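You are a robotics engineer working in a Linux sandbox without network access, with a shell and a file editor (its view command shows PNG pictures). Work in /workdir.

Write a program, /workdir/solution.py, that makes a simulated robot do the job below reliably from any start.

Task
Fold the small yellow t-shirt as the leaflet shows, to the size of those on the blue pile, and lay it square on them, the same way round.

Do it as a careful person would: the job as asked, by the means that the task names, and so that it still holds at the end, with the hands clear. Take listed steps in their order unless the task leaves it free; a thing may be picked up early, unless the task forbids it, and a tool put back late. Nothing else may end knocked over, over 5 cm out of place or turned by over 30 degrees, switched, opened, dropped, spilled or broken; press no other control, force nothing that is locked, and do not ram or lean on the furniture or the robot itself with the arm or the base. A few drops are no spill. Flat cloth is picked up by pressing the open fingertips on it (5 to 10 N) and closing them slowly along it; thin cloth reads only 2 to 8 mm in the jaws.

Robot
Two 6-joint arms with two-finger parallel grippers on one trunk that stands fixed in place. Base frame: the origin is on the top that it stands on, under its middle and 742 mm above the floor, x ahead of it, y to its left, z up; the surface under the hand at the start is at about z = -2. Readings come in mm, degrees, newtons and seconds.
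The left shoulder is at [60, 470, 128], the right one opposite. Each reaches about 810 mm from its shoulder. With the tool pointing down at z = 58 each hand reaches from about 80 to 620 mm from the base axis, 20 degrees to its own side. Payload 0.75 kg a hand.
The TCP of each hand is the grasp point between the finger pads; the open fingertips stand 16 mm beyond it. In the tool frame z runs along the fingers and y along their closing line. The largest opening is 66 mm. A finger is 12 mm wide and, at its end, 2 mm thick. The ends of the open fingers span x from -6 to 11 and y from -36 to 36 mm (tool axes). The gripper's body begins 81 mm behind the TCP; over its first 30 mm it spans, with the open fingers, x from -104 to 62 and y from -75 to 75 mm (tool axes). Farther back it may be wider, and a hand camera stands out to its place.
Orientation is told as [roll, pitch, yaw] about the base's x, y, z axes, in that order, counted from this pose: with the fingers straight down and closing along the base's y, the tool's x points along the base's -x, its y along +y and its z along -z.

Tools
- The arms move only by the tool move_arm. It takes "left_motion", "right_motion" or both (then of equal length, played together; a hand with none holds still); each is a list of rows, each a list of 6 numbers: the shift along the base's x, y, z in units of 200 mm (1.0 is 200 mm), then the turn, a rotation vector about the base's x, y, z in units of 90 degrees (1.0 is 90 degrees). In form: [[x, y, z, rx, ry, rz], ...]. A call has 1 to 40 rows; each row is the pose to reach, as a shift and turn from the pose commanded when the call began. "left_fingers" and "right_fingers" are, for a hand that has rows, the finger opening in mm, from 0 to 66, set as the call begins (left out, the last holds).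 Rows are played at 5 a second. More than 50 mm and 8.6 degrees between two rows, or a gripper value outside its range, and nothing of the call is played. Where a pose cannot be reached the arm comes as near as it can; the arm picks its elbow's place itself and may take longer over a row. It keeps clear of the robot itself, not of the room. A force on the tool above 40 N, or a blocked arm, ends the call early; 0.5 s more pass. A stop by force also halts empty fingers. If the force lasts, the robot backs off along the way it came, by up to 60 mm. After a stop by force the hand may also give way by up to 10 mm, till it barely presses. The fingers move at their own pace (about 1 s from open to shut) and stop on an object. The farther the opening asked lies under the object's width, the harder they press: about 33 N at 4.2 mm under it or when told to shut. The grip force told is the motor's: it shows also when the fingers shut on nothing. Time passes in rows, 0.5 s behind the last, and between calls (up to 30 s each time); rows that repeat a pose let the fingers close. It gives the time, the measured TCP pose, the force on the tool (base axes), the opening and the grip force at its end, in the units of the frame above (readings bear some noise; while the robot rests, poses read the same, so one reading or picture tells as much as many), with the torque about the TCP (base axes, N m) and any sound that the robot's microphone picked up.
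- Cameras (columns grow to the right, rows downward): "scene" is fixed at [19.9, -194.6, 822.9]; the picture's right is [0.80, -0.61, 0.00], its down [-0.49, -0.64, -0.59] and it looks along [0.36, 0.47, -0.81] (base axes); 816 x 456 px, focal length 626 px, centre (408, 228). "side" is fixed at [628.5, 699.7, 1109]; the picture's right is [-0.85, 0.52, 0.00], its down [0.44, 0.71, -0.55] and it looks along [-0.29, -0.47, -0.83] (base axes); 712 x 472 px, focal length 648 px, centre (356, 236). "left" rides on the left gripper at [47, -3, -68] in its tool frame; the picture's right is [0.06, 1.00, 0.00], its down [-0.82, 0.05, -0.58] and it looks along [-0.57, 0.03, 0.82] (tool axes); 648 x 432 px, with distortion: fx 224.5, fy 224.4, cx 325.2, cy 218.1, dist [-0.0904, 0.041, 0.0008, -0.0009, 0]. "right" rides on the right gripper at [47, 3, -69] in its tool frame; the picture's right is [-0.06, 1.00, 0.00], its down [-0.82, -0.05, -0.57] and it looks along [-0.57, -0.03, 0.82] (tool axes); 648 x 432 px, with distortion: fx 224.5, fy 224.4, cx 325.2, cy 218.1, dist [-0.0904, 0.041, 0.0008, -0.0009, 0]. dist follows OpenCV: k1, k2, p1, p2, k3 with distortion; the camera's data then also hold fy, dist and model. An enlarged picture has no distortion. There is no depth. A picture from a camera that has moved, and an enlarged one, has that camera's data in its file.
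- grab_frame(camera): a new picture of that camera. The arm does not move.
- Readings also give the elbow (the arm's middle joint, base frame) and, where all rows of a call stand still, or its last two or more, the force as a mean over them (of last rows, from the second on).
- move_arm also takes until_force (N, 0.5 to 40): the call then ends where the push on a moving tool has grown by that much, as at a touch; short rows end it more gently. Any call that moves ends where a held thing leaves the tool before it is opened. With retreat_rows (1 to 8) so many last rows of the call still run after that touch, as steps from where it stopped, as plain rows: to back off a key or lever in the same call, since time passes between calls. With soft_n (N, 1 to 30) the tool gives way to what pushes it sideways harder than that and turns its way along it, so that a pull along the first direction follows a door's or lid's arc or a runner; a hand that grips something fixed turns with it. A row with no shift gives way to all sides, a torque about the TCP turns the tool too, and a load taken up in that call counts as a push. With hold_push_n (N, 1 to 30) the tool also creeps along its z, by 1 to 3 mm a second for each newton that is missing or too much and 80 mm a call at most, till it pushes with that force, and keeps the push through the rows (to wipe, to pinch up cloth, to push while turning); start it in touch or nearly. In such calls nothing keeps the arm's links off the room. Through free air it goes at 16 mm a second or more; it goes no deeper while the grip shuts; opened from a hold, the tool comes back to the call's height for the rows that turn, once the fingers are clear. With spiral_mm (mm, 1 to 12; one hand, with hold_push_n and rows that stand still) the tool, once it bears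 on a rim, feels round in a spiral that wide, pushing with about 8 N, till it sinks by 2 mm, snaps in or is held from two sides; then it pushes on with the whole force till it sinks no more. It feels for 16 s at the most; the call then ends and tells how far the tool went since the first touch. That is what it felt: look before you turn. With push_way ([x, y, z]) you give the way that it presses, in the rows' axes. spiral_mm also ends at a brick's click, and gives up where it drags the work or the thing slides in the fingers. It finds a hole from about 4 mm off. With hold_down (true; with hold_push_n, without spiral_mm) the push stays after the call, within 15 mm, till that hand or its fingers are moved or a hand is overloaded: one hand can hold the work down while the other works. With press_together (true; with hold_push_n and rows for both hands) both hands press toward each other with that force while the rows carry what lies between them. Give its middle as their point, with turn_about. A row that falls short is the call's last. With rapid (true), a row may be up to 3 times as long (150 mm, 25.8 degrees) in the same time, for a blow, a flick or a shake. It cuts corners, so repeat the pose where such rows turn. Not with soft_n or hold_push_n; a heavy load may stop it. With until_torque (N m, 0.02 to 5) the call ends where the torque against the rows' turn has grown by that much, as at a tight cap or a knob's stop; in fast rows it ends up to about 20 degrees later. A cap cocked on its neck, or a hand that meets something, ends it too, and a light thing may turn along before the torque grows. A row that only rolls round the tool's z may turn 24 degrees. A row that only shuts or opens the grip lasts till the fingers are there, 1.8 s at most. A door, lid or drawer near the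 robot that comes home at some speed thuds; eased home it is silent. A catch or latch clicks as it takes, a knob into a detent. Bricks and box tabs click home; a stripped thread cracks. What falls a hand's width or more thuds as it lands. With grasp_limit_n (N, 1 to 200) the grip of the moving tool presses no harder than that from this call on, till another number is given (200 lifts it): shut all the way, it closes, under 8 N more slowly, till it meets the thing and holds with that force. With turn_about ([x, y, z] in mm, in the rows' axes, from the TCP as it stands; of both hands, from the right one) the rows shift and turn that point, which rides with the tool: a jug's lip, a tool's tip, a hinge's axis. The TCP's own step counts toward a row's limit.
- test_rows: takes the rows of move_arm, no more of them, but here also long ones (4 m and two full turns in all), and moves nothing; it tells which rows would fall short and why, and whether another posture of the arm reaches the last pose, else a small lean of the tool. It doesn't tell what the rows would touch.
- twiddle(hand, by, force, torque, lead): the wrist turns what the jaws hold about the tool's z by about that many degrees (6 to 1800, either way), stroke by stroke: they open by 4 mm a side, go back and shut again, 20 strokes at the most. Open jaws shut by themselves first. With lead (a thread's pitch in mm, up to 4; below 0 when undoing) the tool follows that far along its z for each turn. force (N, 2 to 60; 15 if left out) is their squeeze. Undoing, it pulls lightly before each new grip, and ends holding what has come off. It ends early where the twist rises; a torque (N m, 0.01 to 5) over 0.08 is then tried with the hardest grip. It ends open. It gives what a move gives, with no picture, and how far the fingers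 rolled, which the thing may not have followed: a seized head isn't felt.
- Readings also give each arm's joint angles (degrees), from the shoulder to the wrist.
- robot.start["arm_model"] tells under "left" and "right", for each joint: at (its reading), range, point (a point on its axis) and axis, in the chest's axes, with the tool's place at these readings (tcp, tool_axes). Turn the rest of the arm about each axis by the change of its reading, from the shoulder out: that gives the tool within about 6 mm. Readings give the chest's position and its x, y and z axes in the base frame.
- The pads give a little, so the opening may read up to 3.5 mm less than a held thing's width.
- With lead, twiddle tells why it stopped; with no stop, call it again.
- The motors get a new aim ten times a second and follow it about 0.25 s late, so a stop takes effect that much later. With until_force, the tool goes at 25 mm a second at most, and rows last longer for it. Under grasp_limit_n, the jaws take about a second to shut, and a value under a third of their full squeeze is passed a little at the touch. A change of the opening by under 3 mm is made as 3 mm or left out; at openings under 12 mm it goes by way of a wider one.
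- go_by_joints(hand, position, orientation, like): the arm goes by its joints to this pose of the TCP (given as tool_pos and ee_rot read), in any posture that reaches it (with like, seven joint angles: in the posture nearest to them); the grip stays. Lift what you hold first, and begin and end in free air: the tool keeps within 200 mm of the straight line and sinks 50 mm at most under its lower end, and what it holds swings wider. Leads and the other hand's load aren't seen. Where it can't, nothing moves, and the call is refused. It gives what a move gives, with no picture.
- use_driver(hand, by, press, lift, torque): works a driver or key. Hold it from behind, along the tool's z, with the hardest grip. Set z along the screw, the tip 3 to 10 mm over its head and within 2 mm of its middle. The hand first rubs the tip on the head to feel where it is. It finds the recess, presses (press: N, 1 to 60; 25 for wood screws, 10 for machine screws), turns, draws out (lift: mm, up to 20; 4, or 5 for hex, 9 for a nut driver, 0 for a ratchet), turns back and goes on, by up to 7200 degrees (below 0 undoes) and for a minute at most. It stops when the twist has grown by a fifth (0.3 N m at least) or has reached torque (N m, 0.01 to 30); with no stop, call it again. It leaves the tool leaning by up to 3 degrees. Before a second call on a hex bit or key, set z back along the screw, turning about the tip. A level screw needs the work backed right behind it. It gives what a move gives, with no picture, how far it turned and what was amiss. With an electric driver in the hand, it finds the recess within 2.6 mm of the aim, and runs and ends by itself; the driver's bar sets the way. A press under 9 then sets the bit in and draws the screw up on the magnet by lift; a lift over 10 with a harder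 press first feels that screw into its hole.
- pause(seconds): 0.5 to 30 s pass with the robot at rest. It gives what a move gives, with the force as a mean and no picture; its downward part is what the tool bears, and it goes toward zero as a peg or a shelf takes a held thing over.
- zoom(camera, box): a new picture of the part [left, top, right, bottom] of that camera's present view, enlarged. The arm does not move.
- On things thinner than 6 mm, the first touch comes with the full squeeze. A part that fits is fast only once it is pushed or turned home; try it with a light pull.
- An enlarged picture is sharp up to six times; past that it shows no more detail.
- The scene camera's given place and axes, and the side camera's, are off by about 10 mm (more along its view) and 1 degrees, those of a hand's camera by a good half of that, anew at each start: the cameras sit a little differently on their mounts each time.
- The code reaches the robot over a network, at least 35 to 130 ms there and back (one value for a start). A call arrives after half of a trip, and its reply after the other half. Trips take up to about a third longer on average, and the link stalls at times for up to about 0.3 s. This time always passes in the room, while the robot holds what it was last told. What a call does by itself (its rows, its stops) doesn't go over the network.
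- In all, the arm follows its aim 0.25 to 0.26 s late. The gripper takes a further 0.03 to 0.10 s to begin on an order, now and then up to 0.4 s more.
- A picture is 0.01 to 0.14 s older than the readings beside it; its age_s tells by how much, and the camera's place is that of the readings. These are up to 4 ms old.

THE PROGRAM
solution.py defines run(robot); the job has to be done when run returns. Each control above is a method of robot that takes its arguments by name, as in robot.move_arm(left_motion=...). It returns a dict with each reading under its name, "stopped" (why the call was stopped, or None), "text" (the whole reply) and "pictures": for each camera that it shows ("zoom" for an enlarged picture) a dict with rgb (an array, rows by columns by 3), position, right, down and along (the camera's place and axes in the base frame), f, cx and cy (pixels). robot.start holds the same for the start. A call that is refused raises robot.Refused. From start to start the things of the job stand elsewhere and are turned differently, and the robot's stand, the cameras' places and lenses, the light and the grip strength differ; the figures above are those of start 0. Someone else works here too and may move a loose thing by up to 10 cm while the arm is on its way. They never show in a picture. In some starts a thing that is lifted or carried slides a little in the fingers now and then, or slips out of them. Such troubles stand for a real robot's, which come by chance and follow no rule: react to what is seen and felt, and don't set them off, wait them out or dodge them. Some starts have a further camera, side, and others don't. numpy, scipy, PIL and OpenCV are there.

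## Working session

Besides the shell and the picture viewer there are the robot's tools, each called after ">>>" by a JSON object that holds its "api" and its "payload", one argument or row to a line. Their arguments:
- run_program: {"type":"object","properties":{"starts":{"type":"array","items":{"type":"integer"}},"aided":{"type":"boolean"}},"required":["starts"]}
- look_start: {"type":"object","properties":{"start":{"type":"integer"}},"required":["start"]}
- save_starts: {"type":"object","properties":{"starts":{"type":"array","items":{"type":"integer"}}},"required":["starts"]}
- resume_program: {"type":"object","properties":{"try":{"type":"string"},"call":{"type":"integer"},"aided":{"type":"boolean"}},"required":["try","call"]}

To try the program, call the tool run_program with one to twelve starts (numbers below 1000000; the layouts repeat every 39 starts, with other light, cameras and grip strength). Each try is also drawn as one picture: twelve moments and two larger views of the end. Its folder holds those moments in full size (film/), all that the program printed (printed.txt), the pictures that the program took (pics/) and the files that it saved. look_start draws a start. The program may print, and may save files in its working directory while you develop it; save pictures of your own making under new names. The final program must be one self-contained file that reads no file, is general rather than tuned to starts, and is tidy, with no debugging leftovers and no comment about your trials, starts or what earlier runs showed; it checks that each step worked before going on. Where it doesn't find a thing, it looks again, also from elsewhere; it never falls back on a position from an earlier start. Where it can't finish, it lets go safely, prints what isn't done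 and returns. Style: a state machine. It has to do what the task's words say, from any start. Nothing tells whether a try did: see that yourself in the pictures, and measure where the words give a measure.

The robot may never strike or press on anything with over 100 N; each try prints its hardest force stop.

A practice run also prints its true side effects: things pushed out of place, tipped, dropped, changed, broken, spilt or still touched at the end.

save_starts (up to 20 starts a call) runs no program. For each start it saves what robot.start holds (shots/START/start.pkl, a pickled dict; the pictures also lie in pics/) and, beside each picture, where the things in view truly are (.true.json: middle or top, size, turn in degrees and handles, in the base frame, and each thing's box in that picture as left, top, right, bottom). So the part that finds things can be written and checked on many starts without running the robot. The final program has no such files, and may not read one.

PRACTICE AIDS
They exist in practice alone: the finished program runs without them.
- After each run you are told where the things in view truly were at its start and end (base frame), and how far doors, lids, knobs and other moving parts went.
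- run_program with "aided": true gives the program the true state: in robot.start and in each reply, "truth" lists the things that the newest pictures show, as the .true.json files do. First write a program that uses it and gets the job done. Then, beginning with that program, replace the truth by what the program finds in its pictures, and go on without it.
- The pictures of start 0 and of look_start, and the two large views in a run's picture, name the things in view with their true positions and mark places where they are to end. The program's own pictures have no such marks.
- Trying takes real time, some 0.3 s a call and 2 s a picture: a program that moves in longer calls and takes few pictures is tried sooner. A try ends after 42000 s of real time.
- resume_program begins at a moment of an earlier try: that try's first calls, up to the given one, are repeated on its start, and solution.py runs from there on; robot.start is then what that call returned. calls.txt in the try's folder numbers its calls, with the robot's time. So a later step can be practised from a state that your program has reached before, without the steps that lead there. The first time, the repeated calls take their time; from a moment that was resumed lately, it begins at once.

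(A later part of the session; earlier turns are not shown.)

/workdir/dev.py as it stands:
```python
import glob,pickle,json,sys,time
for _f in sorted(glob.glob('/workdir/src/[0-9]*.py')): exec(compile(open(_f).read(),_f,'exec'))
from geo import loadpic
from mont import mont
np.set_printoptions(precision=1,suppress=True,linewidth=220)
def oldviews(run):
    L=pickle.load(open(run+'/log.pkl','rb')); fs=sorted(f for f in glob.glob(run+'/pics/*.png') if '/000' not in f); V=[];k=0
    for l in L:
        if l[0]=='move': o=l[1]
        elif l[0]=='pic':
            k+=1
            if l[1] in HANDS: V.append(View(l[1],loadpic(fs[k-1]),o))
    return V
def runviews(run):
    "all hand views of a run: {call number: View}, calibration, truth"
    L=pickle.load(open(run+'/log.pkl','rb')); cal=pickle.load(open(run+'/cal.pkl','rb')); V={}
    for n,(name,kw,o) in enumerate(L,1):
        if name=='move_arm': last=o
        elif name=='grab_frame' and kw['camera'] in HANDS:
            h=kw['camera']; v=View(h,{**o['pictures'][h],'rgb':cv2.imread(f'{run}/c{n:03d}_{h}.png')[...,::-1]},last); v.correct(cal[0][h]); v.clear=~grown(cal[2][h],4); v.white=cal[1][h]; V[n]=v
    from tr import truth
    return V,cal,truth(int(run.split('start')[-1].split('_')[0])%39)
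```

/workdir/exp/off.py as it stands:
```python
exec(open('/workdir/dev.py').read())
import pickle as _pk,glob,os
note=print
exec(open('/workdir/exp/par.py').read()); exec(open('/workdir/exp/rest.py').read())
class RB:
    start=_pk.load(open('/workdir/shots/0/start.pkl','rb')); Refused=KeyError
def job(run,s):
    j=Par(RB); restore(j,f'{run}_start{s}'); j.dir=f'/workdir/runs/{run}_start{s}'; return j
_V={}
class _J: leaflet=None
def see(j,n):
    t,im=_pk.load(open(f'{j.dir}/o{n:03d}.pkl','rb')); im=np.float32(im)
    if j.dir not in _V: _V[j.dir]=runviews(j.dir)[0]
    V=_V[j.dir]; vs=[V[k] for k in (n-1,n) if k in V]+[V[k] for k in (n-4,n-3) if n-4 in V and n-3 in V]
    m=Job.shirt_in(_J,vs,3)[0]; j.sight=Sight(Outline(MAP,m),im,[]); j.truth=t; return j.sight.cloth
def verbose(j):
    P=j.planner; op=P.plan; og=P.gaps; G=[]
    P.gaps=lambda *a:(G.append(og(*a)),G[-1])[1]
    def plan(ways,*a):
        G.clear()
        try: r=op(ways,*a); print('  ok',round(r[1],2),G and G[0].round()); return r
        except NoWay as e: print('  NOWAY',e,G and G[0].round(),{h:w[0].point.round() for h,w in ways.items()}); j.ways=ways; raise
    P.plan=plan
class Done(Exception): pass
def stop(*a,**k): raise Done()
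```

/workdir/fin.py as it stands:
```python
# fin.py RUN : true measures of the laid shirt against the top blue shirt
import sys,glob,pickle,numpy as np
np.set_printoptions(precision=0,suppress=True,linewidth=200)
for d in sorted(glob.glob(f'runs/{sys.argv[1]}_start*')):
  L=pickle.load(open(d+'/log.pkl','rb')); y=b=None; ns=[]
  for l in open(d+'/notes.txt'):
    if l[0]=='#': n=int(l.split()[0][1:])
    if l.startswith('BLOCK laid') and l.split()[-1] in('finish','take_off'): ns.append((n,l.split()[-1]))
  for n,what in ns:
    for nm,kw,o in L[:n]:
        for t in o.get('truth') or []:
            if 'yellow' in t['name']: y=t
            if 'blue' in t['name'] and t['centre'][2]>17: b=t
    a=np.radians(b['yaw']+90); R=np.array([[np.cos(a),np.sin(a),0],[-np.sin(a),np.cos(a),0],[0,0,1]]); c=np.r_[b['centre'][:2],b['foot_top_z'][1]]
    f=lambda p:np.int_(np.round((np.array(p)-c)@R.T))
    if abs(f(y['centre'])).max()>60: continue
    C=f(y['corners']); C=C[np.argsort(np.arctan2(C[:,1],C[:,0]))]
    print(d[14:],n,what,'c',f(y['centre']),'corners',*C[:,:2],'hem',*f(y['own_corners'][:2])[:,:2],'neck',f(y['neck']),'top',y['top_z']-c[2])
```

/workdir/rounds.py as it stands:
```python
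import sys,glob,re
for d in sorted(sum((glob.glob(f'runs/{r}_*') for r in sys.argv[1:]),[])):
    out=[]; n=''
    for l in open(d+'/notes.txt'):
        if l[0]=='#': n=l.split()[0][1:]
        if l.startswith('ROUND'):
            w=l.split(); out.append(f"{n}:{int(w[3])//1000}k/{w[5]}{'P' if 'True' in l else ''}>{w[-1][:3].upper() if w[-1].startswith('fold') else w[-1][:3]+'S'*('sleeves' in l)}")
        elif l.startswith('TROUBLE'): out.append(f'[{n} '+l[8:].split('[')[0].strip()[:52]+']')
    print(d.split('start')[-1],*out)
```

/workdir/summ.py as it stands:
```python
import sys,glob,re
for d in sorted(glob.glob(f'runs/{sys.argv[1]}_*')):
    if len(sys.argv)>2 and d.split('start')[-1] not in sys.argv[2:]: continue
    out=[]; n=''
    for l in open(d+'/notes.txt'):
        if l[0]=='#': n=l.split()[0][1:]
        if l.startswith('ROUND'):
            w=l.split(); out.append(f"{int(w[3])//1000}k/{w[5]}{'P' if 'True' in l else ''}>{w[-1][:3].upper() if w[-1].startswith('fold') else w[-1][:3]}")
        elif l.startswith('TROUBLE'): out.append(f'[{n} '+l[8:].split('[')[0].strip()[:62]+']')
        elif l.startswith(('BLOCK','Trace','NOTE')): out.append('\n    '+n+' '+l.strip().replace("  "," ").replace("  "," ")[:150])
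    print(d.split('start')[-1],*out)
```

>>> {"api": "run_program", "payload": {
  "starts": [1443,1444,1445,1448,1451,1452,1455,1459,1463,1467,1474,1477],
  "aided": true
}}

```text
start 1443: the program ran to its end; ended at 630 s after 426 calls; force stops 0; side effects: none; picture: runs/024_start1443/film.png
truly, at the start (base frame, mm): small yellow t-shirt middle [314.0, 142.0, 20.0], its own corners (two of the hem, then the upper outer ends) [[269.0, 108.0, 1.0], [317.0, 148.0, 0.0], [359.0, 88.0, -1.0], [247.0, 245.0, -1.0]], the middle of its top edge [351.0, 186.0, 0.0], 22% lying open; folded blue t-shirt middle [251.0, -131.0, 29.0], turned -92.0 degrees; folded blue t-shirt middle [249.0, -141.0, 8.0], turned -95.0 degrees; leaflet middle [580.0, 76.0, 131.0], turned -99.0 degrees
truly, at the end (base frame, mm): small yellow t-shirt middle [226.0, 137.0, 12.0], its own corners (two of the hem, then the upper outer ends) [[146.0, 149.0, 15.0], [145.0, 120.0, 21.0], [162.0, 110.0, 15.0], [199.0, 101.0, 22.0]], the middle of its top edge [102.0, 140.0, 0.0], 25% lying open; folded blue t-shirt middle [251.0, -132.0, 29.0], turned -93.0 degrees; folded blue t-shirt middle [249.0, -143.0, 8.0], turned -96.0 degrees
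Not done: the shirt is not folded to the pile's size

start 1444: the program ran to its end; ended at 732 s after 436 calls; force stops 0; side effects: none; picture: runs/024_start1444/film.png
truly, at the start (base frame, mm): small yellow t-shirt middle [271.0, 56.0, 17.0], its own corners (two of the hem, then the upper outer ends) [[223.0, 28.0, -2.0], [275.0, 63.0, -4.0], [311.0, -2.0, -4.0], [215.0, 166.0, -4.0]], the middle of its top edge [313.0, 96.0, -3.0], 22% lying open; leaflet middle [564.0, -31.0, 127.0], turned -97.0 degrees; folded blue t-shirt middle [107.0, -246.0, 26.0], turned -86.0 degrees; folded blue t-shirt middle [106.0, -257.0, 5.0], turned -89.0 degrees
truly, at the end (base frame, mm): small yellow t-shirt middle [95.0, -257.0, 52.0], its own corners (two of the hem, then the upper outer ends) [[207.0, -224.0, 48.0], [168.0, -271.0, 52.0], [129.0, -263.0, 49.0], [122.0, -198.0, 45.0]], the middle of its top edge [193.0, -237.0, 53.0], 23% lying open; folded blue t-shirt middle [107.0, -249.0, 26.0], turned -88.0 degrees; folded blue t-shirt middle [106.0, -260.0, 5.0], turned -91.0 degrees
Not done: the shirt is not folded neatly

start 1445: the program ran to its end; ended at 730 s after 504 calls; force stops 0; side effects: none; picture: runs/024_start1445/film.png
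truly, at the start (base frame, mm): small yellow t-shirt middle [124.0, -120.0, 18.0], its own corners (two of the hem, then the upper outer ends) [[179.0, -112.0, -1.0], [119.0, -124.0, -2.0], [110.0, -51.0, -3.0], [135.0, -243.0, -2.0]], the middle of its top edge [71.0, -141.0, -2.0], 22% lying open; folded blue t-shirt middle [212.0, 209.0, 27.0], turned 82.0 degrees; folded blue t-shirt middle [215.0, 220.0, 6.0], turned 80.0 degrees
truly, at the end (base frame, mm): small yellow t-shirt middle [186.0, 233.0, 55.0], its own corners (two of the hem, then the upper outer ends) [[201.0, 265.0, 39.0], [85.0, 269.0, 61.0], [175.0, 190.0, 55.0], [155.0, 277.0, 52.0]], the middle of its top edge [87.0, 237.0, 59.0], 24% lying open; folded blue t-shirt middle [166.0, 217.0, 27.0], turned 90.0 degrees; folded blue t-shirt middle [165.0, 222.0, 6.0], turned 87.0 degrees
Not done: the shirt is not folded neatly

start 1448: the program ran to its end; ended at 731 s after 451 calls; force stops 0; side effects: none; picture: runs/024_start1448/film.png
truly, at the start (base frame, mm): small yellow t-shirt middle [162.0, 88.0, 19.0], its own corners (two of the hem, then the upper outer ends) [[106.0, 91.0, 0.0], [168.0, 91.0, -1.0], [162.0, 18.0, -2.0], [176.0, 210.0, -1.0]], the middle of its top edge [219.0, 98.0, -1.0], 22% lying open; leaflet middle [495.0, 136.0, 130.0], turned -103.0 degrees; folded blue t-shirt middle [-6.0, -202.0, 28.0], turned -102.0 degrees
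truly, at the end (base frame, mm): small yellow t-shirt middle [-4.0, -216.0, 54.0], its own corners (two of the hem, then the upper outer ends) [[97.0, -202.0, 50.0], [66.0, -242.0, 51.0], [39.0, -237.0, 51.0], [30.0, -172.0, 48.0]], the middle of its top edge [97.0, -200.0, 53.0], 24% lying open; leaflet middle [502.0, 138.0, 130.0], turned -103.0 degrees; folded blue t-shirt middle [-6.0, -204.0, 28.0], turned -103.0 degrees
Not done: the shirt is not folded neatly

start 1451: the program ran to its end; ended at 601 s after 413 calls; force stops 0; side effects: none; picture: runs/024_start1451/film.png
truly, at the start (base frame, mm): small yellow t-shirt middle [208.0, 214.0, 18.0], its own corners (two of the hem, then the upper outer ends) [[154.0, 201.0, 0.0], [213.0, 219.0, -2.0], [228.0, 147.0, -2.0], [188.0, 335.0, -2.0]], the middle of its top edge [260.0, 239.0, -2.0], 22% lying open; folded blue t-shirt middle [280.0, -120.0, 28.0], turned -74.0 degrees; leaflet middle [617.0, 196.0, 129.0], turned -97.0 degrees; folded blue t-shirt middle [283.0, -122.0, 7.0], turned -77.0 degrees
truly, at the end (base frame, mm): small yellow t-shirt middle [239.0, -100.0, 56.0], its own corners (two of the hem, then the upper outer ends) [[338.0, -51.0, 40.0], [178.0, -10.0, -2.0], [229.0, -140.0, 46.0], [247.0, -48.0, 80.0]], the middle of its top edge [363.0, -90.0, 40.0], 26% lying open; folded blue t-shirt middle [280.0, -120.0, 28.0], turned -74.0 degrees; folded blue t-shirt middle [283.0, -122.0, 7.0], turned -77.0 degrees; leaflet middle [617.0, 196.0, 129.0], turned -97.0 degrees
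fold_side: the fingers feel nothing under them
Not done: the shirt is not folded neatly

start 1452: the program ran to its end; ended at 586 s after 358 calls; force stops 0; side effects: none; picture: runs/024_start1452/film.png
truly, at the start (base frame, mm): small yellow t-shirt middle [87.0, -149.0, 13.0], its own corners (two of the hem, then the upper outer ends) [[140.0, -133.0, -5.0], [82.0, -154.0, -7.0], [63.0, -83.0, -7.0], [115.0, -269.0, -7.0]], the middle of its top edge [37.0, -178.0, -7.0], 22% lying open; folded blue t-shirt middle [193.0, 184.0, 23.0], turned 114.0 degrees; folded blue t-shirt middle [191.0, 193.0, 2.0], turned 111.0 degrees
truly, at the end (base frame, mm): small yellow t-shirt middle [203.0, 198.0, 46.0], its own corners (two of the hem, then the upper outer ends) [[155.0, 100.0, 43.0], [95.0, 173.0, 46.0], [212.0, 192.0, 54.0], [166.0, 154.0, 45.0]], the middle of its top edge [134.0, 122.0, 49.0], 25% lying open; folded blue t-shirt middle [193.0, 184.0, 23.0], turned 114.0 degrees; folded blue t-shirt middle [191.0, 193.0, 2.0], turned 111.0 degrees
spread_by_sleeves: out of the right hand's reach
spread_by_ends: the left hand did not get there
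Not done: the shirt is not folded neatly

start 1455: the program ran to its end; ended at 617 s after 425 calls; force stops 0; side effects: none; picture: runs/024_start1455/film.png
truly, at the start (base frame, mm): small yellow t-shirt middle [225.0, 131.0, 21.0], its own corners (two of the hem, then the upper outer ends) [[176.0, 105.0, 2.0], [229.0, 137.0, 1.0], [262.0, 72.0, 0.0], [174.0, 243.0, 1.0]], the middle of its top edge [269.0, 169.0, 1.0], 21% lying open; folded blue t-shirt middle [165.0, -208.0, 30.0], turned -92.0 degrees; folded blue t-shirt middle [164.0, -217.0, 9.0], turned -95.0 degrees; leaflet middle [586.0, 135.0, 132.0], turned -85.0 degrees
truly, at the end (base frame, mm): small yellow t-shirt middle [286.0, 22.0, 7.0], its own corners (two of the hem, then the upper outer ends) [[492.0, 78.0, 21.0], [478.0, 26.0, 15.0], [195.0, 20.0, 12.0], [175.0, 45.0, 14.0]], the middle of its top edge [101.0, -5.0, 1.0], 48% lying open; folded blue t-shirt middle [166.0, -212.0, 30.0], turned -95.0 degrees; folded blue t-shirt middle [164.0, -222.0, 9.0], turned -97.0 degrees
lay_by_hem: the left hand did not get there
Not done: the sides are not folded in

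start 1459: the program ran to its end; ended at 532 s after 354 calls; force stops 0; side effects: none; picture: runs/024_start1459/film.png
truly, at the start (base frame, mm): small yellow t-shirt middle [138.0, -112.0, 13.0], its own corners (two of the hem, then the upper outer ends) [[192.0, -101.0, -6.0], [132.0, -117.0, -7.0], [120.0, -44.0, -8.0], [154.0, -234.0, -7.0]], the middle of its top edge [85.0, -136.0, -7.0], 22% lying open; folded blue t-shirt middle [154.0, 226.0, 22.0], turned 62.0 degrees; folded blue t-shirt middle [160.0, 227.0, 1.0], turned 60.0 degrees
truly, at the end (base frame, mm): small yellow t-shirt middle [158.0, 221.0, 46.0], its own corners (two of the hem, then the upper outer ends) [[78.0, 214.0, 43.0], [87.0, 299.0, 47.0], [124.0, 269.0, 49.0], [126.0, 283.0, 45.0]], the middle of its top edge [74.0, 277.0, 44.0], 25% lying open; folded blue t-shirt middle [154.0, 225.0, 22.0], turned 62.0 degrees; folded blue t-shirt middle [160.0, 227.0, 1.0], turned 60.0 degrees
The shirt lies folded on the pile.

start 1463: the program ran to its end; ended at 577 s after 393 calls; force stops 0; side effects: none; picture: runs/024_start1463/film.png
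truly, at the start (base frame, mm): small yellow t-shirt middle [204.0, 125.0, 21.0], its own corners (two of the hem, then the upper outer ends) [[151.0, 110.0, 2.0], [209.0, 131.0, 1.0], [228.0, 59.0, 1.0], [177.0, 246.0, 1.0]], the middle of its top edge [255.0, 154.0, 1.0], 22% lying open; leaflet middle [481.0, 125.0, 132.0], turned -103.0 degrees; folded blue t-shirt middle [153.0, -246.0, 31.0], turned -105.0 degrees; folded blue t-shirt middle [149.0, -252.0, 10.0], turned -107.0 degrees
truly, at the end (base frame, mm): small yellow t-shirt middle [144.0, -248.0, 55.0], its own corners (two of the hem, then the upper outer ends) [[240.0, -233.0, 51.0], [203.0, -288.0, 49.0], [172.0, -255.0, 53.0], [223.0, -230.0, 57.0]], the middle of its top edge [241.0, -284.0, 60.0], 24% lying open; folded blue t-shirt middle [154.0, -247.0, 31.0], turned -106.0 degrees; folded blue t-shirt middle [149.0, -252.0, 10.0], turned -109.0 degrees; leaflet middle [489.0, 130.0, 132.0], turned -102.0 degrees
Not done: the shirt is not folded neatly

start 1467: the program ran to its end; ended at 644 s after 416 calls; force stops 0; side effects: none; picture: runs/024_start1467/film.png
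truly, at the start (base frame, mm): small yellow t-shirt middle [140.0, 145.0, 21.0], its own corners (two of the hem, then the upper outer ends) [[86.0, 130.0, 2.0], [145.0, 150.0, 0.0], [163.0, 79.0, 0.0], [114.0, 266.0, 0.0]], the middle of its top edge [191.0, 173.0, 1.0], 22% lying open
truly, at the end (base frame, mm): small yellow t-shirt middle [261.0, 204.0, 11.0], its own corners (two of the hem, then the upper outer ends) [[290.0, 227.0, 0.0], [249.0, -6.0, 0.0], [275.0, -12.0, 11.0], [305.0, 456.0, 10.0]], the middle of its top edge [344.0, 225.0, 35.0], 41% lying open; folded blue t-shirt middle [52.0, -195.0, 30.0], turned -97.0 degrees; folded blue t-shirt middle [49.0, -209.0, 9.0], turned -100.0 degrees
Not done: the shirt is not spread out

start 1474: the program ran to its end; ended at 640 s after 448 calls; force stops 0; side effects: none; picture: runs/024_start1474/film.png
truly, at the start (base frame, mm): small yellow t-shirt middle [190.0, 87.0, 19.0], its own corners (two of the hem, then the upper outer ends) [[142.0, 60.0, 0.0], [194.0, 93.0, -2.0], [228.0, 28.0, -2.0], [137.0, 198.0, -2.0]], the middle of its top edge [233.0, 126.0, -1.0], 22% lying open; folded blue t-shirt middle [171.0, -151.0, 28.0], turned -96.0 degrees; folded blue t-shirt middle [169.0, -165.0, 7.0], turned -98.0 degrees; leaflet middle [574.0, 99.0, 129.0], turned -97.0 degrees
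truly, at the end (base frame, mm): small yellow t-shirt middle [218.0, 298.0, 8.0], its own corners (two of the hem, then the upper outer ends) [[112.0, 36.0, -2.0], [330.0, 188.0, -1.0], [221.0, 528.0, 2.0], [322.0, 321.0, -1.0]], the middle of its top edge [275.0, 435.0, -2.0], 40% lying open; folded blue t-shirt middle [171.0, -151.0, 28.0], turned -96.0 degrees; folded blue t-shirt middle [169.0, -165.0, 7.0], turned -98.0 degrees
fold_hem: the arms can do it in none of the ways
Not done: the shirt is not spread out

start 1477: the program ran to its end; ended at 632 s after 461 calls; force stops 0; side effects: none; picture: runs/024_start1477/film.png
truly, at the start (base frame, mm): small yellow t-shirt middle [185.0, -98.0, 22.0], its own corners (two of the hem, then the upper outer ends) [[226.0, -62.0, 3.0], [182.0, -105.0, 1.0], [135.0, -48.0, 1.0], [259.0, -196.0, 1.0]], the middle of its top edge [151.0, -145.0, 2.0], 22% lying open; folded blue t-shirt middle [255.0, 143.0, 31.0], turned 92.0 degrees; folded blue t-shirt middle [256.0, 155.0, 10.0], turned 89.0 degrees
truly, at the end (base frame, mm): small yellow t-shirt middle [354.0, -135.0, 5.0], its own corners (two of the hem, then the upper outer ends) [[157.0, -313.0, 4.0], [135.0, 8.0, 5.0], [429.0, 116.0, 22.0], [475.0, -375.0, 15.0]], the middle of its top edge [376.0, -133.0, 6.0], 76% lying open; folded blue t-shirt middle [255.0, 143.0, 31.0], turned 92.0 degrees; folded blue t-shirt middle [256.0, 155.0, 10.0], turned 89.0 degrees
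Not done: the shirt is not spread out
```

```bash
cd /workdir; python3 fin.py 024; python3 rounds.py 024; python3 hems.py 024; python3 summ.py 024 | grep -E "^1|BLOCK" | cut -c1-140
```

```text
1443 233 finish c [-11 -13  13] corners [-109 -101] [ 95 -98] [85 77] [-116   71] hem [73 34] [ 75 -42] neck [100 -13   2] top 30.0
1444 202 take_off c [-8 -8 14] corners [ -95 -103] [106 -61] [93 85] [-112   60] hem [78 31] [ 68 -11] neck [96 18 11] top 37.0
1444 410 take_off c [-12  -8  16] corners [-97 -97] [ 85 -79] [94 79] [-107   67] hem [101  21] [ 60 -24] neck [86  9 17] top 50.0
1445 259 take_off c [-54  -3   8] corners [-138  -82] [ 31 -89] [54 72] [-132   94] hem [32 12] [ 37 -56] neck [45 -9  4] top 43.0
1445 503 take_off c [-20 -16  17] corners [-104  -98] [ 87 -89] [81 65] [-108   71] hem [-35 -48] [ 81 -52] neck [ 79 -20  21] top 47.0
1448 201 take_off c [-3 -7 19] corners [-82 -82] [ 94 -78] [82 87] [-73  76] hem [78 55] [ 74 -26] neck [52  5 36] top 59.0
1448 425 take_off c [  5 -11  15] corners [ -79 -102] [114 -71] [89 93] [-90  58] hem [100  25] [ 79 -21] neck [99 27 14] top 41.0
1451 412 take_off c [-34  31  18] corners [-89 -61] [ 76 -70] [ 72 101] [-117  111] hem [75 50] [-68 134] neck [88  6  2] top 55.0
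1452 357 take_off c [-15  -9  13] corners [ -92 -108] [100 -92] [73 93] [-116   59] hem [69 61] [ 94 -30] neck [79 33 16] top 41.0
1455 203 take_off c [-13  -7  14] corners [-103  -97] [ 89 -81] [71 99] [-109   68] hem [85 37] [ 70 -23] neck [90  0  7] top 41.0
1459 207 finish c [-9 -2 12] corners [-91 -91] [116 -76] [97 86] [-109   86] hem [90 14] [110 -32] neck [80 10 14] top 35.0
1459 353 finish c [-5  2 13] corners [-97 -77] [ 81 -90] [96 86] [-93  96] hem [62 45] [ 94 -34] neck [95 -8 11] top 36.0
1463 219 take_off c [ -6 -14  16] corners [-98 -93] [ 96 -83] [85 83] [-104   62] hem [92 31] [ 65 -63] neck [77  6 10] top 46.0
1463 367 take_off c [-9 -4 14] corners [-104  -83] [ 83 -83] [84 82] [-104   78] hem [79 37] [ 58 -26] neck [ 94 -12  19] top 40.0
1467 206 take_off c [ 1 -2 18] corners [-76 -89] [ 99 -72] [92 88] [-88  70] hem [95 36] [81 -1] neck [25 -6 38] top 70.0
1443 38:30k/0.0>str 51:68k/0.78>spr 70:89k/0.62P>spr 93:104k/0.95>lay 118:135k/0.97>ass 124:140k/0.95>FOL 245:37k/0.0>str 259:53k/0.05>str 273:71k/0.48P>spr 294:87k/0.4P>spr 320:109k/0.97>lay 337:134k/0.98>FOL 425:36k/0.0>fin
1444 52:29k/0.0>str 65:52k/0.0>spr 80:96k/0.51P>spr 103:107k/0.99>lay 118:134k/0.94>FOL 214:42k/0.0>str 226:48k/0.01>str 238:44k/0.0>spr 260:82k/0.71>lay 275:124k/0.95P>tur 287:59k/0.0>spr 303:88k/0.46P>spr 323:103k/0.98>lay 338:134k/0.94>FOL
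1445 44:28k/0.0>str 58:58k/0.54>spr 74:95k/0.44P>spr 95:108k/0.95>lay 115:135k/0.98>FOL 271:46k/0.0>str 284:64k/0.0P>spr 302:100k/0.22>spr 318:103k/0.96>lay 337:131k/0.98P>tur 349:61k/0.65>spr 367:95k/0.54P>spr 388:103k/0.82>lay 406:139k/0.89>FOL
1448 59:29k/0.0>str 73:54k/0.0>spr 88:99k/0.49P>spr 109:107k/0.99>lay 124:132k/0.97>FOL 213:42k/0.0>spr 227:67k/0.31>spr 241:96k/0.54>spr 261:82k/0.56P>lay 275:125k/0.93P>lay 295:122k/0.96>sprS 312:104k/0.94>lay 329:136k/0.96>FOL
1451 37:28k/0.0>str 52:55k/0.0>spr 67:86k/0.4P>spr 92:104k/0.96>lay 114:134k/0.97>ass 123:136k/0.97>FOL [169 fold_side the fingers feel nothing under them] 180:109k/0.98>lay 207:116k/0.94>ass 213:119k/0.88>lay 230:112k/0.52>spr 247:86k/0.12>spr 269:53k/0.63>lay 281:86k/0.95P>lay 312:127k/0.98>ass 318:134k/0.97>FOL
1452 41:32k/0.42P>str 55:60k/0.0>spr 73:104k/0.98>ass 79:103k/0.98>lay [88 spread_by_sleeves out of the right hand's reach] 100:61k/0.0>spr 114:105k/0.42P>spr [122 spread_by_ends the left hand did not get there] 134:53k/0.0>str 146:60k/0.02>spr 162:83k/0.73>lay 179:122k/0.94P>tur 191:63k/0.13>spr 208:94k/0.51P>spr 223:90k/0.74>spr 238:60k/0.68>lay 256:131k/0.95>FOL
1455 40:30k/0.0>str 54:56k/0.0>spr 73:94k/0.43P>spr 94:113k/0.98>lay 111:143k/0.98>FOL 215:30k/0.0>str 227:33k/0.58P>str 239:55k/0.0P>spr 262:87k/0.03>spr 283:106k/0.99>lay [289 lay_by_hem the left hand did not get there] 301:68k/0.0>spr 320:85k/0.04>str 332:61k/0.0>spr 352:110k/0.98>lay 370:139k/0.97>FOL 424:69k/0.0>fin
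1459 43:28k/0.0>str 57:54k/0.0>spr 78:106k/0.95>lay 97:135k/0.94>FOL 219:55k/0.04>spr 237:77k/0.57>lay 255:133k/0.97>FOL
1463 56:29k/0.0>str 70:58k/0.0>spr 88:94k/0.4P>spr 114:110k/0.98>lay 129:138k/0.97>FOL 231:51k/0.0P>spr 250:78k/0.77>lay 265:134k/0.88>FOL
1467 54:29k/0.0>str 70:59k/0.0>spr 93:108k/0.95>lay 111:137k/0.96>FOL 218:39k/0.61>str 232:54k/0.0>spr 250:84k/0.0>spr 275:102k/0.96>lay 300:141k/0.94P>tur 312:64k/0.29>str 324:55k/0.0>spr 347:82k/0.52>spr 365:65k/0.63>lay 378:86k/0.81>tur 390:57k/0.0>fin
1474 39:29k/0.0>str 51:61k/0.0P>spr 68:100k/0.96>lay 91:140k/0.98>ass 100:140k/0.99>FOL 174:70k/0.0>spr 190:86k/0.85>lay 207:121k/0.89>FOL [263 fold_hem the arms can do it in none of the ways] 271:73k/0.0>spr 290:70k/0.21>spr 308:51k/0.0>spr 327:58k/0.74>lay 344:109k/0.83>lay 363:118k/0.72>str 375:50k/0.26>str 389:55k/0.0>spr 409:103k/0.5>spr 428:87k/0.62>spr 447:57k/0.57>fin
1477 39:29k/0.0>str 51:55k/0.0>spr 78:102k/0.98>ass 84:103k/0.97>lay 110:106k/0.99>ass 119:106k/0.98>lay 144:105k/0.99>ass 150:106k/0.99>lay 178:106k/0.99>ass 184:107k/0.96>lay 209:106k/0.99>ass 215:108k/0.96>lay 237:107k/0.99>ass 243:108k/0.95>lay 270:106k/0.99>ass 276:107k/0.96>lay 304:106k/0.99>ass 310:107k/0.98>lay 335:106k/0.99>ass 344:107k/0.98>lay 368:107k/0.99>ass 374:107k/0.96>lay 399:106k/0.99>ass 408:107k/0.96>lay 434:106k/0.99>ass 440:107k/0.98>lay 460:107k/0.99>fin
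1443/212 hem0 [-414 -408] grip [-402 -407] land [-82 -82] z[28 21] lean[-32 17] leave [-42 -32] hem1 [-51 -52] z[22 12] fold -229 L 237 | carry [-46 -64] [-43 54] w[11.8 8.6]>[9.8 7.8]
1443/422 hem0 [-410 -419] grip [-400 -412] land [-91 -81] z[29 24] lean[4 -6] leave [-41 -60] hem1 [-44 -42] z[15 21] fold -226 L 237
1444/184 hem0 [-422 -399] grip [-412 -416] land [-99 -102] z[29 23] lean[-6 -11] leave [-51 -60] hem1 [-38 -52] z[17 19] fold -236 L 237 | carry [-51 -42] [-51 77] w[8.3 7.8]>[7.8 7.5]
1444/392 hem0 [-429 -406] grip [-425 -415] land [-81 -98] z[22 29] lean[-10 1] leave [-45 -50] hem1 [-11 -37] z[14 12] fold -226 L 236 | carry [-45 -38] [-48 85] w[8.3 8.8]>[7.7 7.7]
1445/196 hem0 [-394 -388] grip [-378 -380] land [-42 -45] z[22 21] lean[-17 -34] leave [6 1] hem1 [-48 -47] z[19 27] fold -217 L 235 | carry [-34 57] [-28 -64] w[7.3 7.8]>[7. 7.]
1445/483 hem0 [-389 -372] grip [-378 -378] land [-37 -46] z[24 21] lean[-18 -39] leave [9 0] hem1 [-41 -18] z[11 7] fold -214 L 228 | carry [-15 46] [-15 -72] w[6.5 3.5]>[5.4 3.4]
1448/187 hem0 [-418 -414] grip [-407 -406] land [-87 -88] z[27 22] lean[-14 -3] leave [-39 -42] hem1 [-37 -37] z[7 11] fold -231 L 232 | carry [-45 -49] [-49 69] w[8.5 8.2]>[6.9 7.3]
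1448/403 hem0 [-417 -397] grip [-407 -407] land [-79 -90] z[26 25] lean[-9 -6] leave [-30 -55] hem1 [-24 -40] z[15 14] fold -229 L 229 | carry [-32 -41] [-42 79] w[7.8 7. ]>[7. 6.5]
1451/391 hem0 [-425 -403] grip [-416 -415] land [-85 -91] z[28 24] lean[-32 11] leave [-43 -46] hem1 [-36 -44] z[38 11] fold -227 L 230 | carry [-40 -62] [-42 57] w[7.8 8.3]>[4.3 4.3]
1452/333 hem0 [-385 -390] grip [-394 -387] land [-49 -39] z[20 23] lean[17 -35] leave [-9 5] hem1 [-35 -6] z[16 13] fold -216 L 224 | carry [-28 91] [-18 -32] w[8. 7.6]>[6.4 6.4]
1455/184 hem0 [-393 -392] grip [-390 -393] land [-83 -73] z[32 22] lean[-12 -6] leave [-33 -57] hem1 [-31 -38] z[22 18] fold -227 L 238 | carry [-49 -53] [-48 69] w[6.8 8.2]>[5.1 7.6]
1459/172 hem0 [-386 -388] grip [-404 -392] land [-45 -44] z[25 26] lean[-21 -24] leave [-19 2] hem1 [-18 -11] z[2 6] fold -209 L 221 | carry [-25 63] [-14 -56] w[8.1 7. ]>[7.2 4.9]
1459/319 hem0 [-380 -401] grip [-386 -380] land [-36 -42] z[24 21] lean[0 -41] leave [13 3] hem1 [-53 -27] z[9 9] fold -221 L 239 | carry [-40 60] [-34 -67] w[6.1 7.8]>[4.6 6.7]
1463/199 hem0 [-418 -419] grip [-406 -405] land [-77 -84] z[29 24] lean[-4 0] leave [-28 -65] hem1 [-33 -54] z[19 11] fold -225 L 238 | carry [-44 -52] [-48 69] w[5.9 8.7]>[5.3 7.6]
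1463/331 hem0 [-407 -405] grip [-396 -404] land [-77 -71] z[31 23] lean[-12 -11] leave [-29 -55] hem1 [-47 -47] z[12 13] fold -227 L 246 | carry [-42 -55] [-51 60] w[8.7 8.4]>[7.6 7.6]
1467/185 hem0 [-413 -406] grip [-409 -403] land [-85 -89] z[30 22] lean[-4 -7] leave [-35 -52] hem1 [-36 -46] z[24 22] fold -225 L 239 | carry [-52 -60] [-44 56] w[9.2 8. ]>[7.6 7.4]
1443 
    212 BLOCK packet [325 154] 169.6 [237 182 3 8] carry_to_pile 
    225 BLOCK laid [ -5 -10] 2.7 [228 186 2 6] collar -2 [ 244 -134 -2] [ 251 -131 -2] [ 249 -141 -5] [41] uncurl 
    233 BLOCK laid [-5 -6] 0.1 [224 185 2 5] collar -4 [ 244 -136 -1] [ 251 -132 -3] [ 249 -143 -6] [33] finish 37k/0.0>str 53k/0.05>str 71k
    422 BLOCK packet [328 144] -179.3 [237 154 1 9] assess 36k/0.0>fin
1444 
    184 BLOCK packet [329 120] 178.9 [237 156 2 5] carry_to_pile 
    196 BLOCK laid [ 2 -17] 6.1 [215 173 2 4] collar 14 [ 109 -249 5] [ 107 -246 4] [ 106 -257 1] [49] uncurl 
    202 BLOCK laid [ 1 -13] 4.0 [214 174 1 4] collar 34 [ 109 -250 6] [ 106 -247 3] [ 106 -258 0] [44] take_off 42k/0.0>str 48k/0.01>str 44k
    392 BLOCK packet [323 5] -176.1 [236 159 3 5] carry_to_pile 
    403 BLOCK laid [ 6 -10] 3.6 [205 166 1 3] collar 2 [ 109 -253 2] [ 107 -249 2] [ 106 -260 -1] [81] uncurl 
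    410 BLOCK laid [ 5 -9] 2.9 [206 166 1 4] collar 28 [ 109 -253 2] [ 107 -249 2] [ 106 -260 -1] [57] take_off
1445 
    196 BLOCK packet [207 -28] -15.2 [235 181 7 5] carry_to_pile 
    209 BLOCK laid [ -7 -15] 2.7 [221 192 2 6] collar 6 [227 209 171] [212 209 172] [215 220 170] [54] uncurl 
    219 BLOCK laid [ -7 -15] 2.8 [223 193 2 5] collar 4 [228 210 171] [212 210 172] [215 220 170] [44] square_up 
    232 BLOCK laid [-8 -4] -2.3 [219 188 2 4] collar 0 [216 209 173] [198 212 175] [200 221 172] [49] square_up 
    246 BLOCK laid [-21 4] -6.0 [215 184 2 5] collar 18 [200 212 175] [185 214 177] [186 222 174] [50] square_up 
    259 BLOCK laid [-21 -1] -2.9 [198 183 5 8] collar -10 [179 214 177] [166 217 180] [165 222 177] [52] take_off 46k/0.0>str 64k/0.0P>spr 1
    483 BLOCK packet [206 -27] -10.7 [228 165 8 5] carry_to_pile 
    495 BLOCK laid [ 1 -3] -3.1 [204 176 5 6] collar -18 [179 218 181] [166 217 180] [165 222 177] [68] uncurl 
    503 BLOCK laid [ 2 -3] -3.3 [204 177 5 6] collar 2 [180 217 181] [166 217 180] [165 222 177] [56] take_off
1448 
    187 BLOCK packet [325 107] 170.3 [232 163 3 4] carry_to_pile 
    201 BLOCK laid [26 -1] -2.2 [183 176 3 4] collar 34 [ -8 -199 -13] [ -6 -202 -12] [ -10 -217 -15] [67] take_off 42k/0.0>spr 67k/0.31>spr
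    403 BLOCK packet [327 88] 165.3 [229 162 4 3] carry_to_pile 
    417 BLOCK laid [ 20 -23] 9.5 [198 179 3 8] collar 28 [ -8 -205 -14] [ -6 -204 -13] [ -10 -218 -16] [50] uncurl 
    425 BLOCK laid [ 20 -24] 9.4 [200 177 2 7] collar 20 [ -8 -205 -14] [ -6 -204 -13] [ -10 -218 -16] [49] take_off
1451 
    391 BLOCK packet [319 159] -173.2 [230 173 2 5] carry_to_pile 
    404 BLOCK laid [-5 45] -13.3 [219 183 18 30] collar 10 [ 279 -114 16] [ 280 -120 16] [ 283 -122 13] [60] uncurl 
    412 BLOCK laid [-3 42] -13.4 [219 181 19 29] collar 16 [ 279 -114 16] [ 280 -120 16] [ 283 -122 13] [58] take_off
1452 
    333 BLOCK packet [178 -43] -19.2 [224 171 6 8] carry_to_pile 
    347 BLOCK laid [ 0 -19] 6.6 [205 178 6 5] collar 16 [194 191 205] [193 184 204] [191 193 201] [53] uncurl 
    357 BLOCK laid [ 0 -16] 5.8 [206 178 7 5] collar 26 [193 192 206] [193 184 204] [191 193 201] [46] take_off
1455 
    184 BLOCK packet [332 122] 176.6 [238 166 3 4] carry_to_pile 
    196 BLOCK laid [ 2 -9] 2.2 [201 182 3 4] collar -2 [ 158 -210 0] [ 165 -209 -2] [ 164 -217 -5] [75] uncurl 
    203 BLOCK laid [ 3 -6] 0.9 [206 182 3 4] collar 0 [ 156 -211 0] [ 165 -209 -2] [ 164 -217 -5] [52] take_off 30k/0.0>str 33k/0.58P>str 55
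1459 
    172 BLOCK packet [ 194 -120] 1.8 [221 187 2 3] carry_to_pile 
    186 BLOCK laid [ 19 -21] 9.6 [214 184 3 5] collar 8 [160 225 151] [154 226 152] [160 227 150] [42] uncurl 
    195 BLOCK laid [ 19 -20] 9.2 [213 185 3 5] collar 10 [160 225 152] [154 226 152] [160 227 150] [36] square_up 
    207 BLOCK laid [1 2] 0.2 [220 182 1 4] collar 10 [157 225 152] [154 226 152] [160 227 150] [40] finish 55k/0.04>spr 77k/0.57>lay 133k/0.
    319 BLOCK packet [194 -50] -13.7 [239 178 5 7] carry_to_pile 
    332 BLOCK laid [11 -6] 6.5 [214 180 2 7] collar -2 [158 223 148] [153 225 152] [160 227 150] [44] uncurl 
    339 BLOCK laid [10 -7] 5.0 [210 179 2 8] collar -2 [157 223 148] [154 225 152] [160 227 150] [44] square_up 
    353 BLOCK laid [1 0] 0.1 [210 179 1 4] collar -4 [155 221 148] [154 225 152] [160 227 150] [41] finish
1463 
    199 BLOCK packet [323 89] 168.3 [238 160 4 3] carry_to_pile 
    213 BLOCK laid [ 6 -13] 2.4 [199 177 3 6] collar 10 [ 146 -249 -13] [ 153 -246 -15] [ 149 -252 -17] [64] uncurl 
    219 BLOCK laid [ 5 -12] 0.4 [203 174 4 4] collar 6 [ 147 -249 -12] [ 153 -246 -15] [ 149 -252 -17] [53] take_off 51k/0.0P>spr 78k/0.77>l
    331 BLOCK packet [329 117] 172.8 [246 170 5 9] carry_to_pile 
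    343 BLOCK laid [12 -8] 2.8 [191 177 1 2] collar -30 [ 145 -252 -14] [ 154 -247 -16] [ 149 -252 -19] [66] uncurl 
    350 BLOCK laid [10 -9] 3.8 [221 177 1 5] collar 4 [ 147 -253 -15] [ 154 -247 -16] [ 149 -252 -19] [48] square_up 
    367 BLOCK laid [ 2 -2] -0.0 [225 173 2 5] collar -26 [ 144 -248 -16] [ 154 -247 -16] [ 149 -252 -19] [47] take_off
1467 
    185 BLOCK packet [329 109] 170.7 [239 163 3 6] carry_to_pile 
    199 BLOCK laid [21 -5] 3.8 [188 171 2 2] collar 4 [ 47 -198 -8] [ 52 -195 -8] [ 50 -209 -10] [76] uncurl 
    206 BLOCK laid [21 -5] 3.5 [188 171 2 2] collar 4 [ 48 -198 -8] [ 52 -195 -8] [ 50 -209 -10] [77] take_off 39k/0.61>str 54k/0.0>spr 84k/
1474 
1477 
```

```bash
cd /workdir && W=320 python3 crop.py 024 8 225 1443/212,225,233 1444/184,196,202,392,403,410 1448/187,201,403,417,425 1455/184,196,203 1463/199,213,219,331,343,350,367 1467/185,199,206 1459/172,186,207,319,332,353 1451/391,404 1452/333,357 1445/196,219,503
```

```text
(no output)
```

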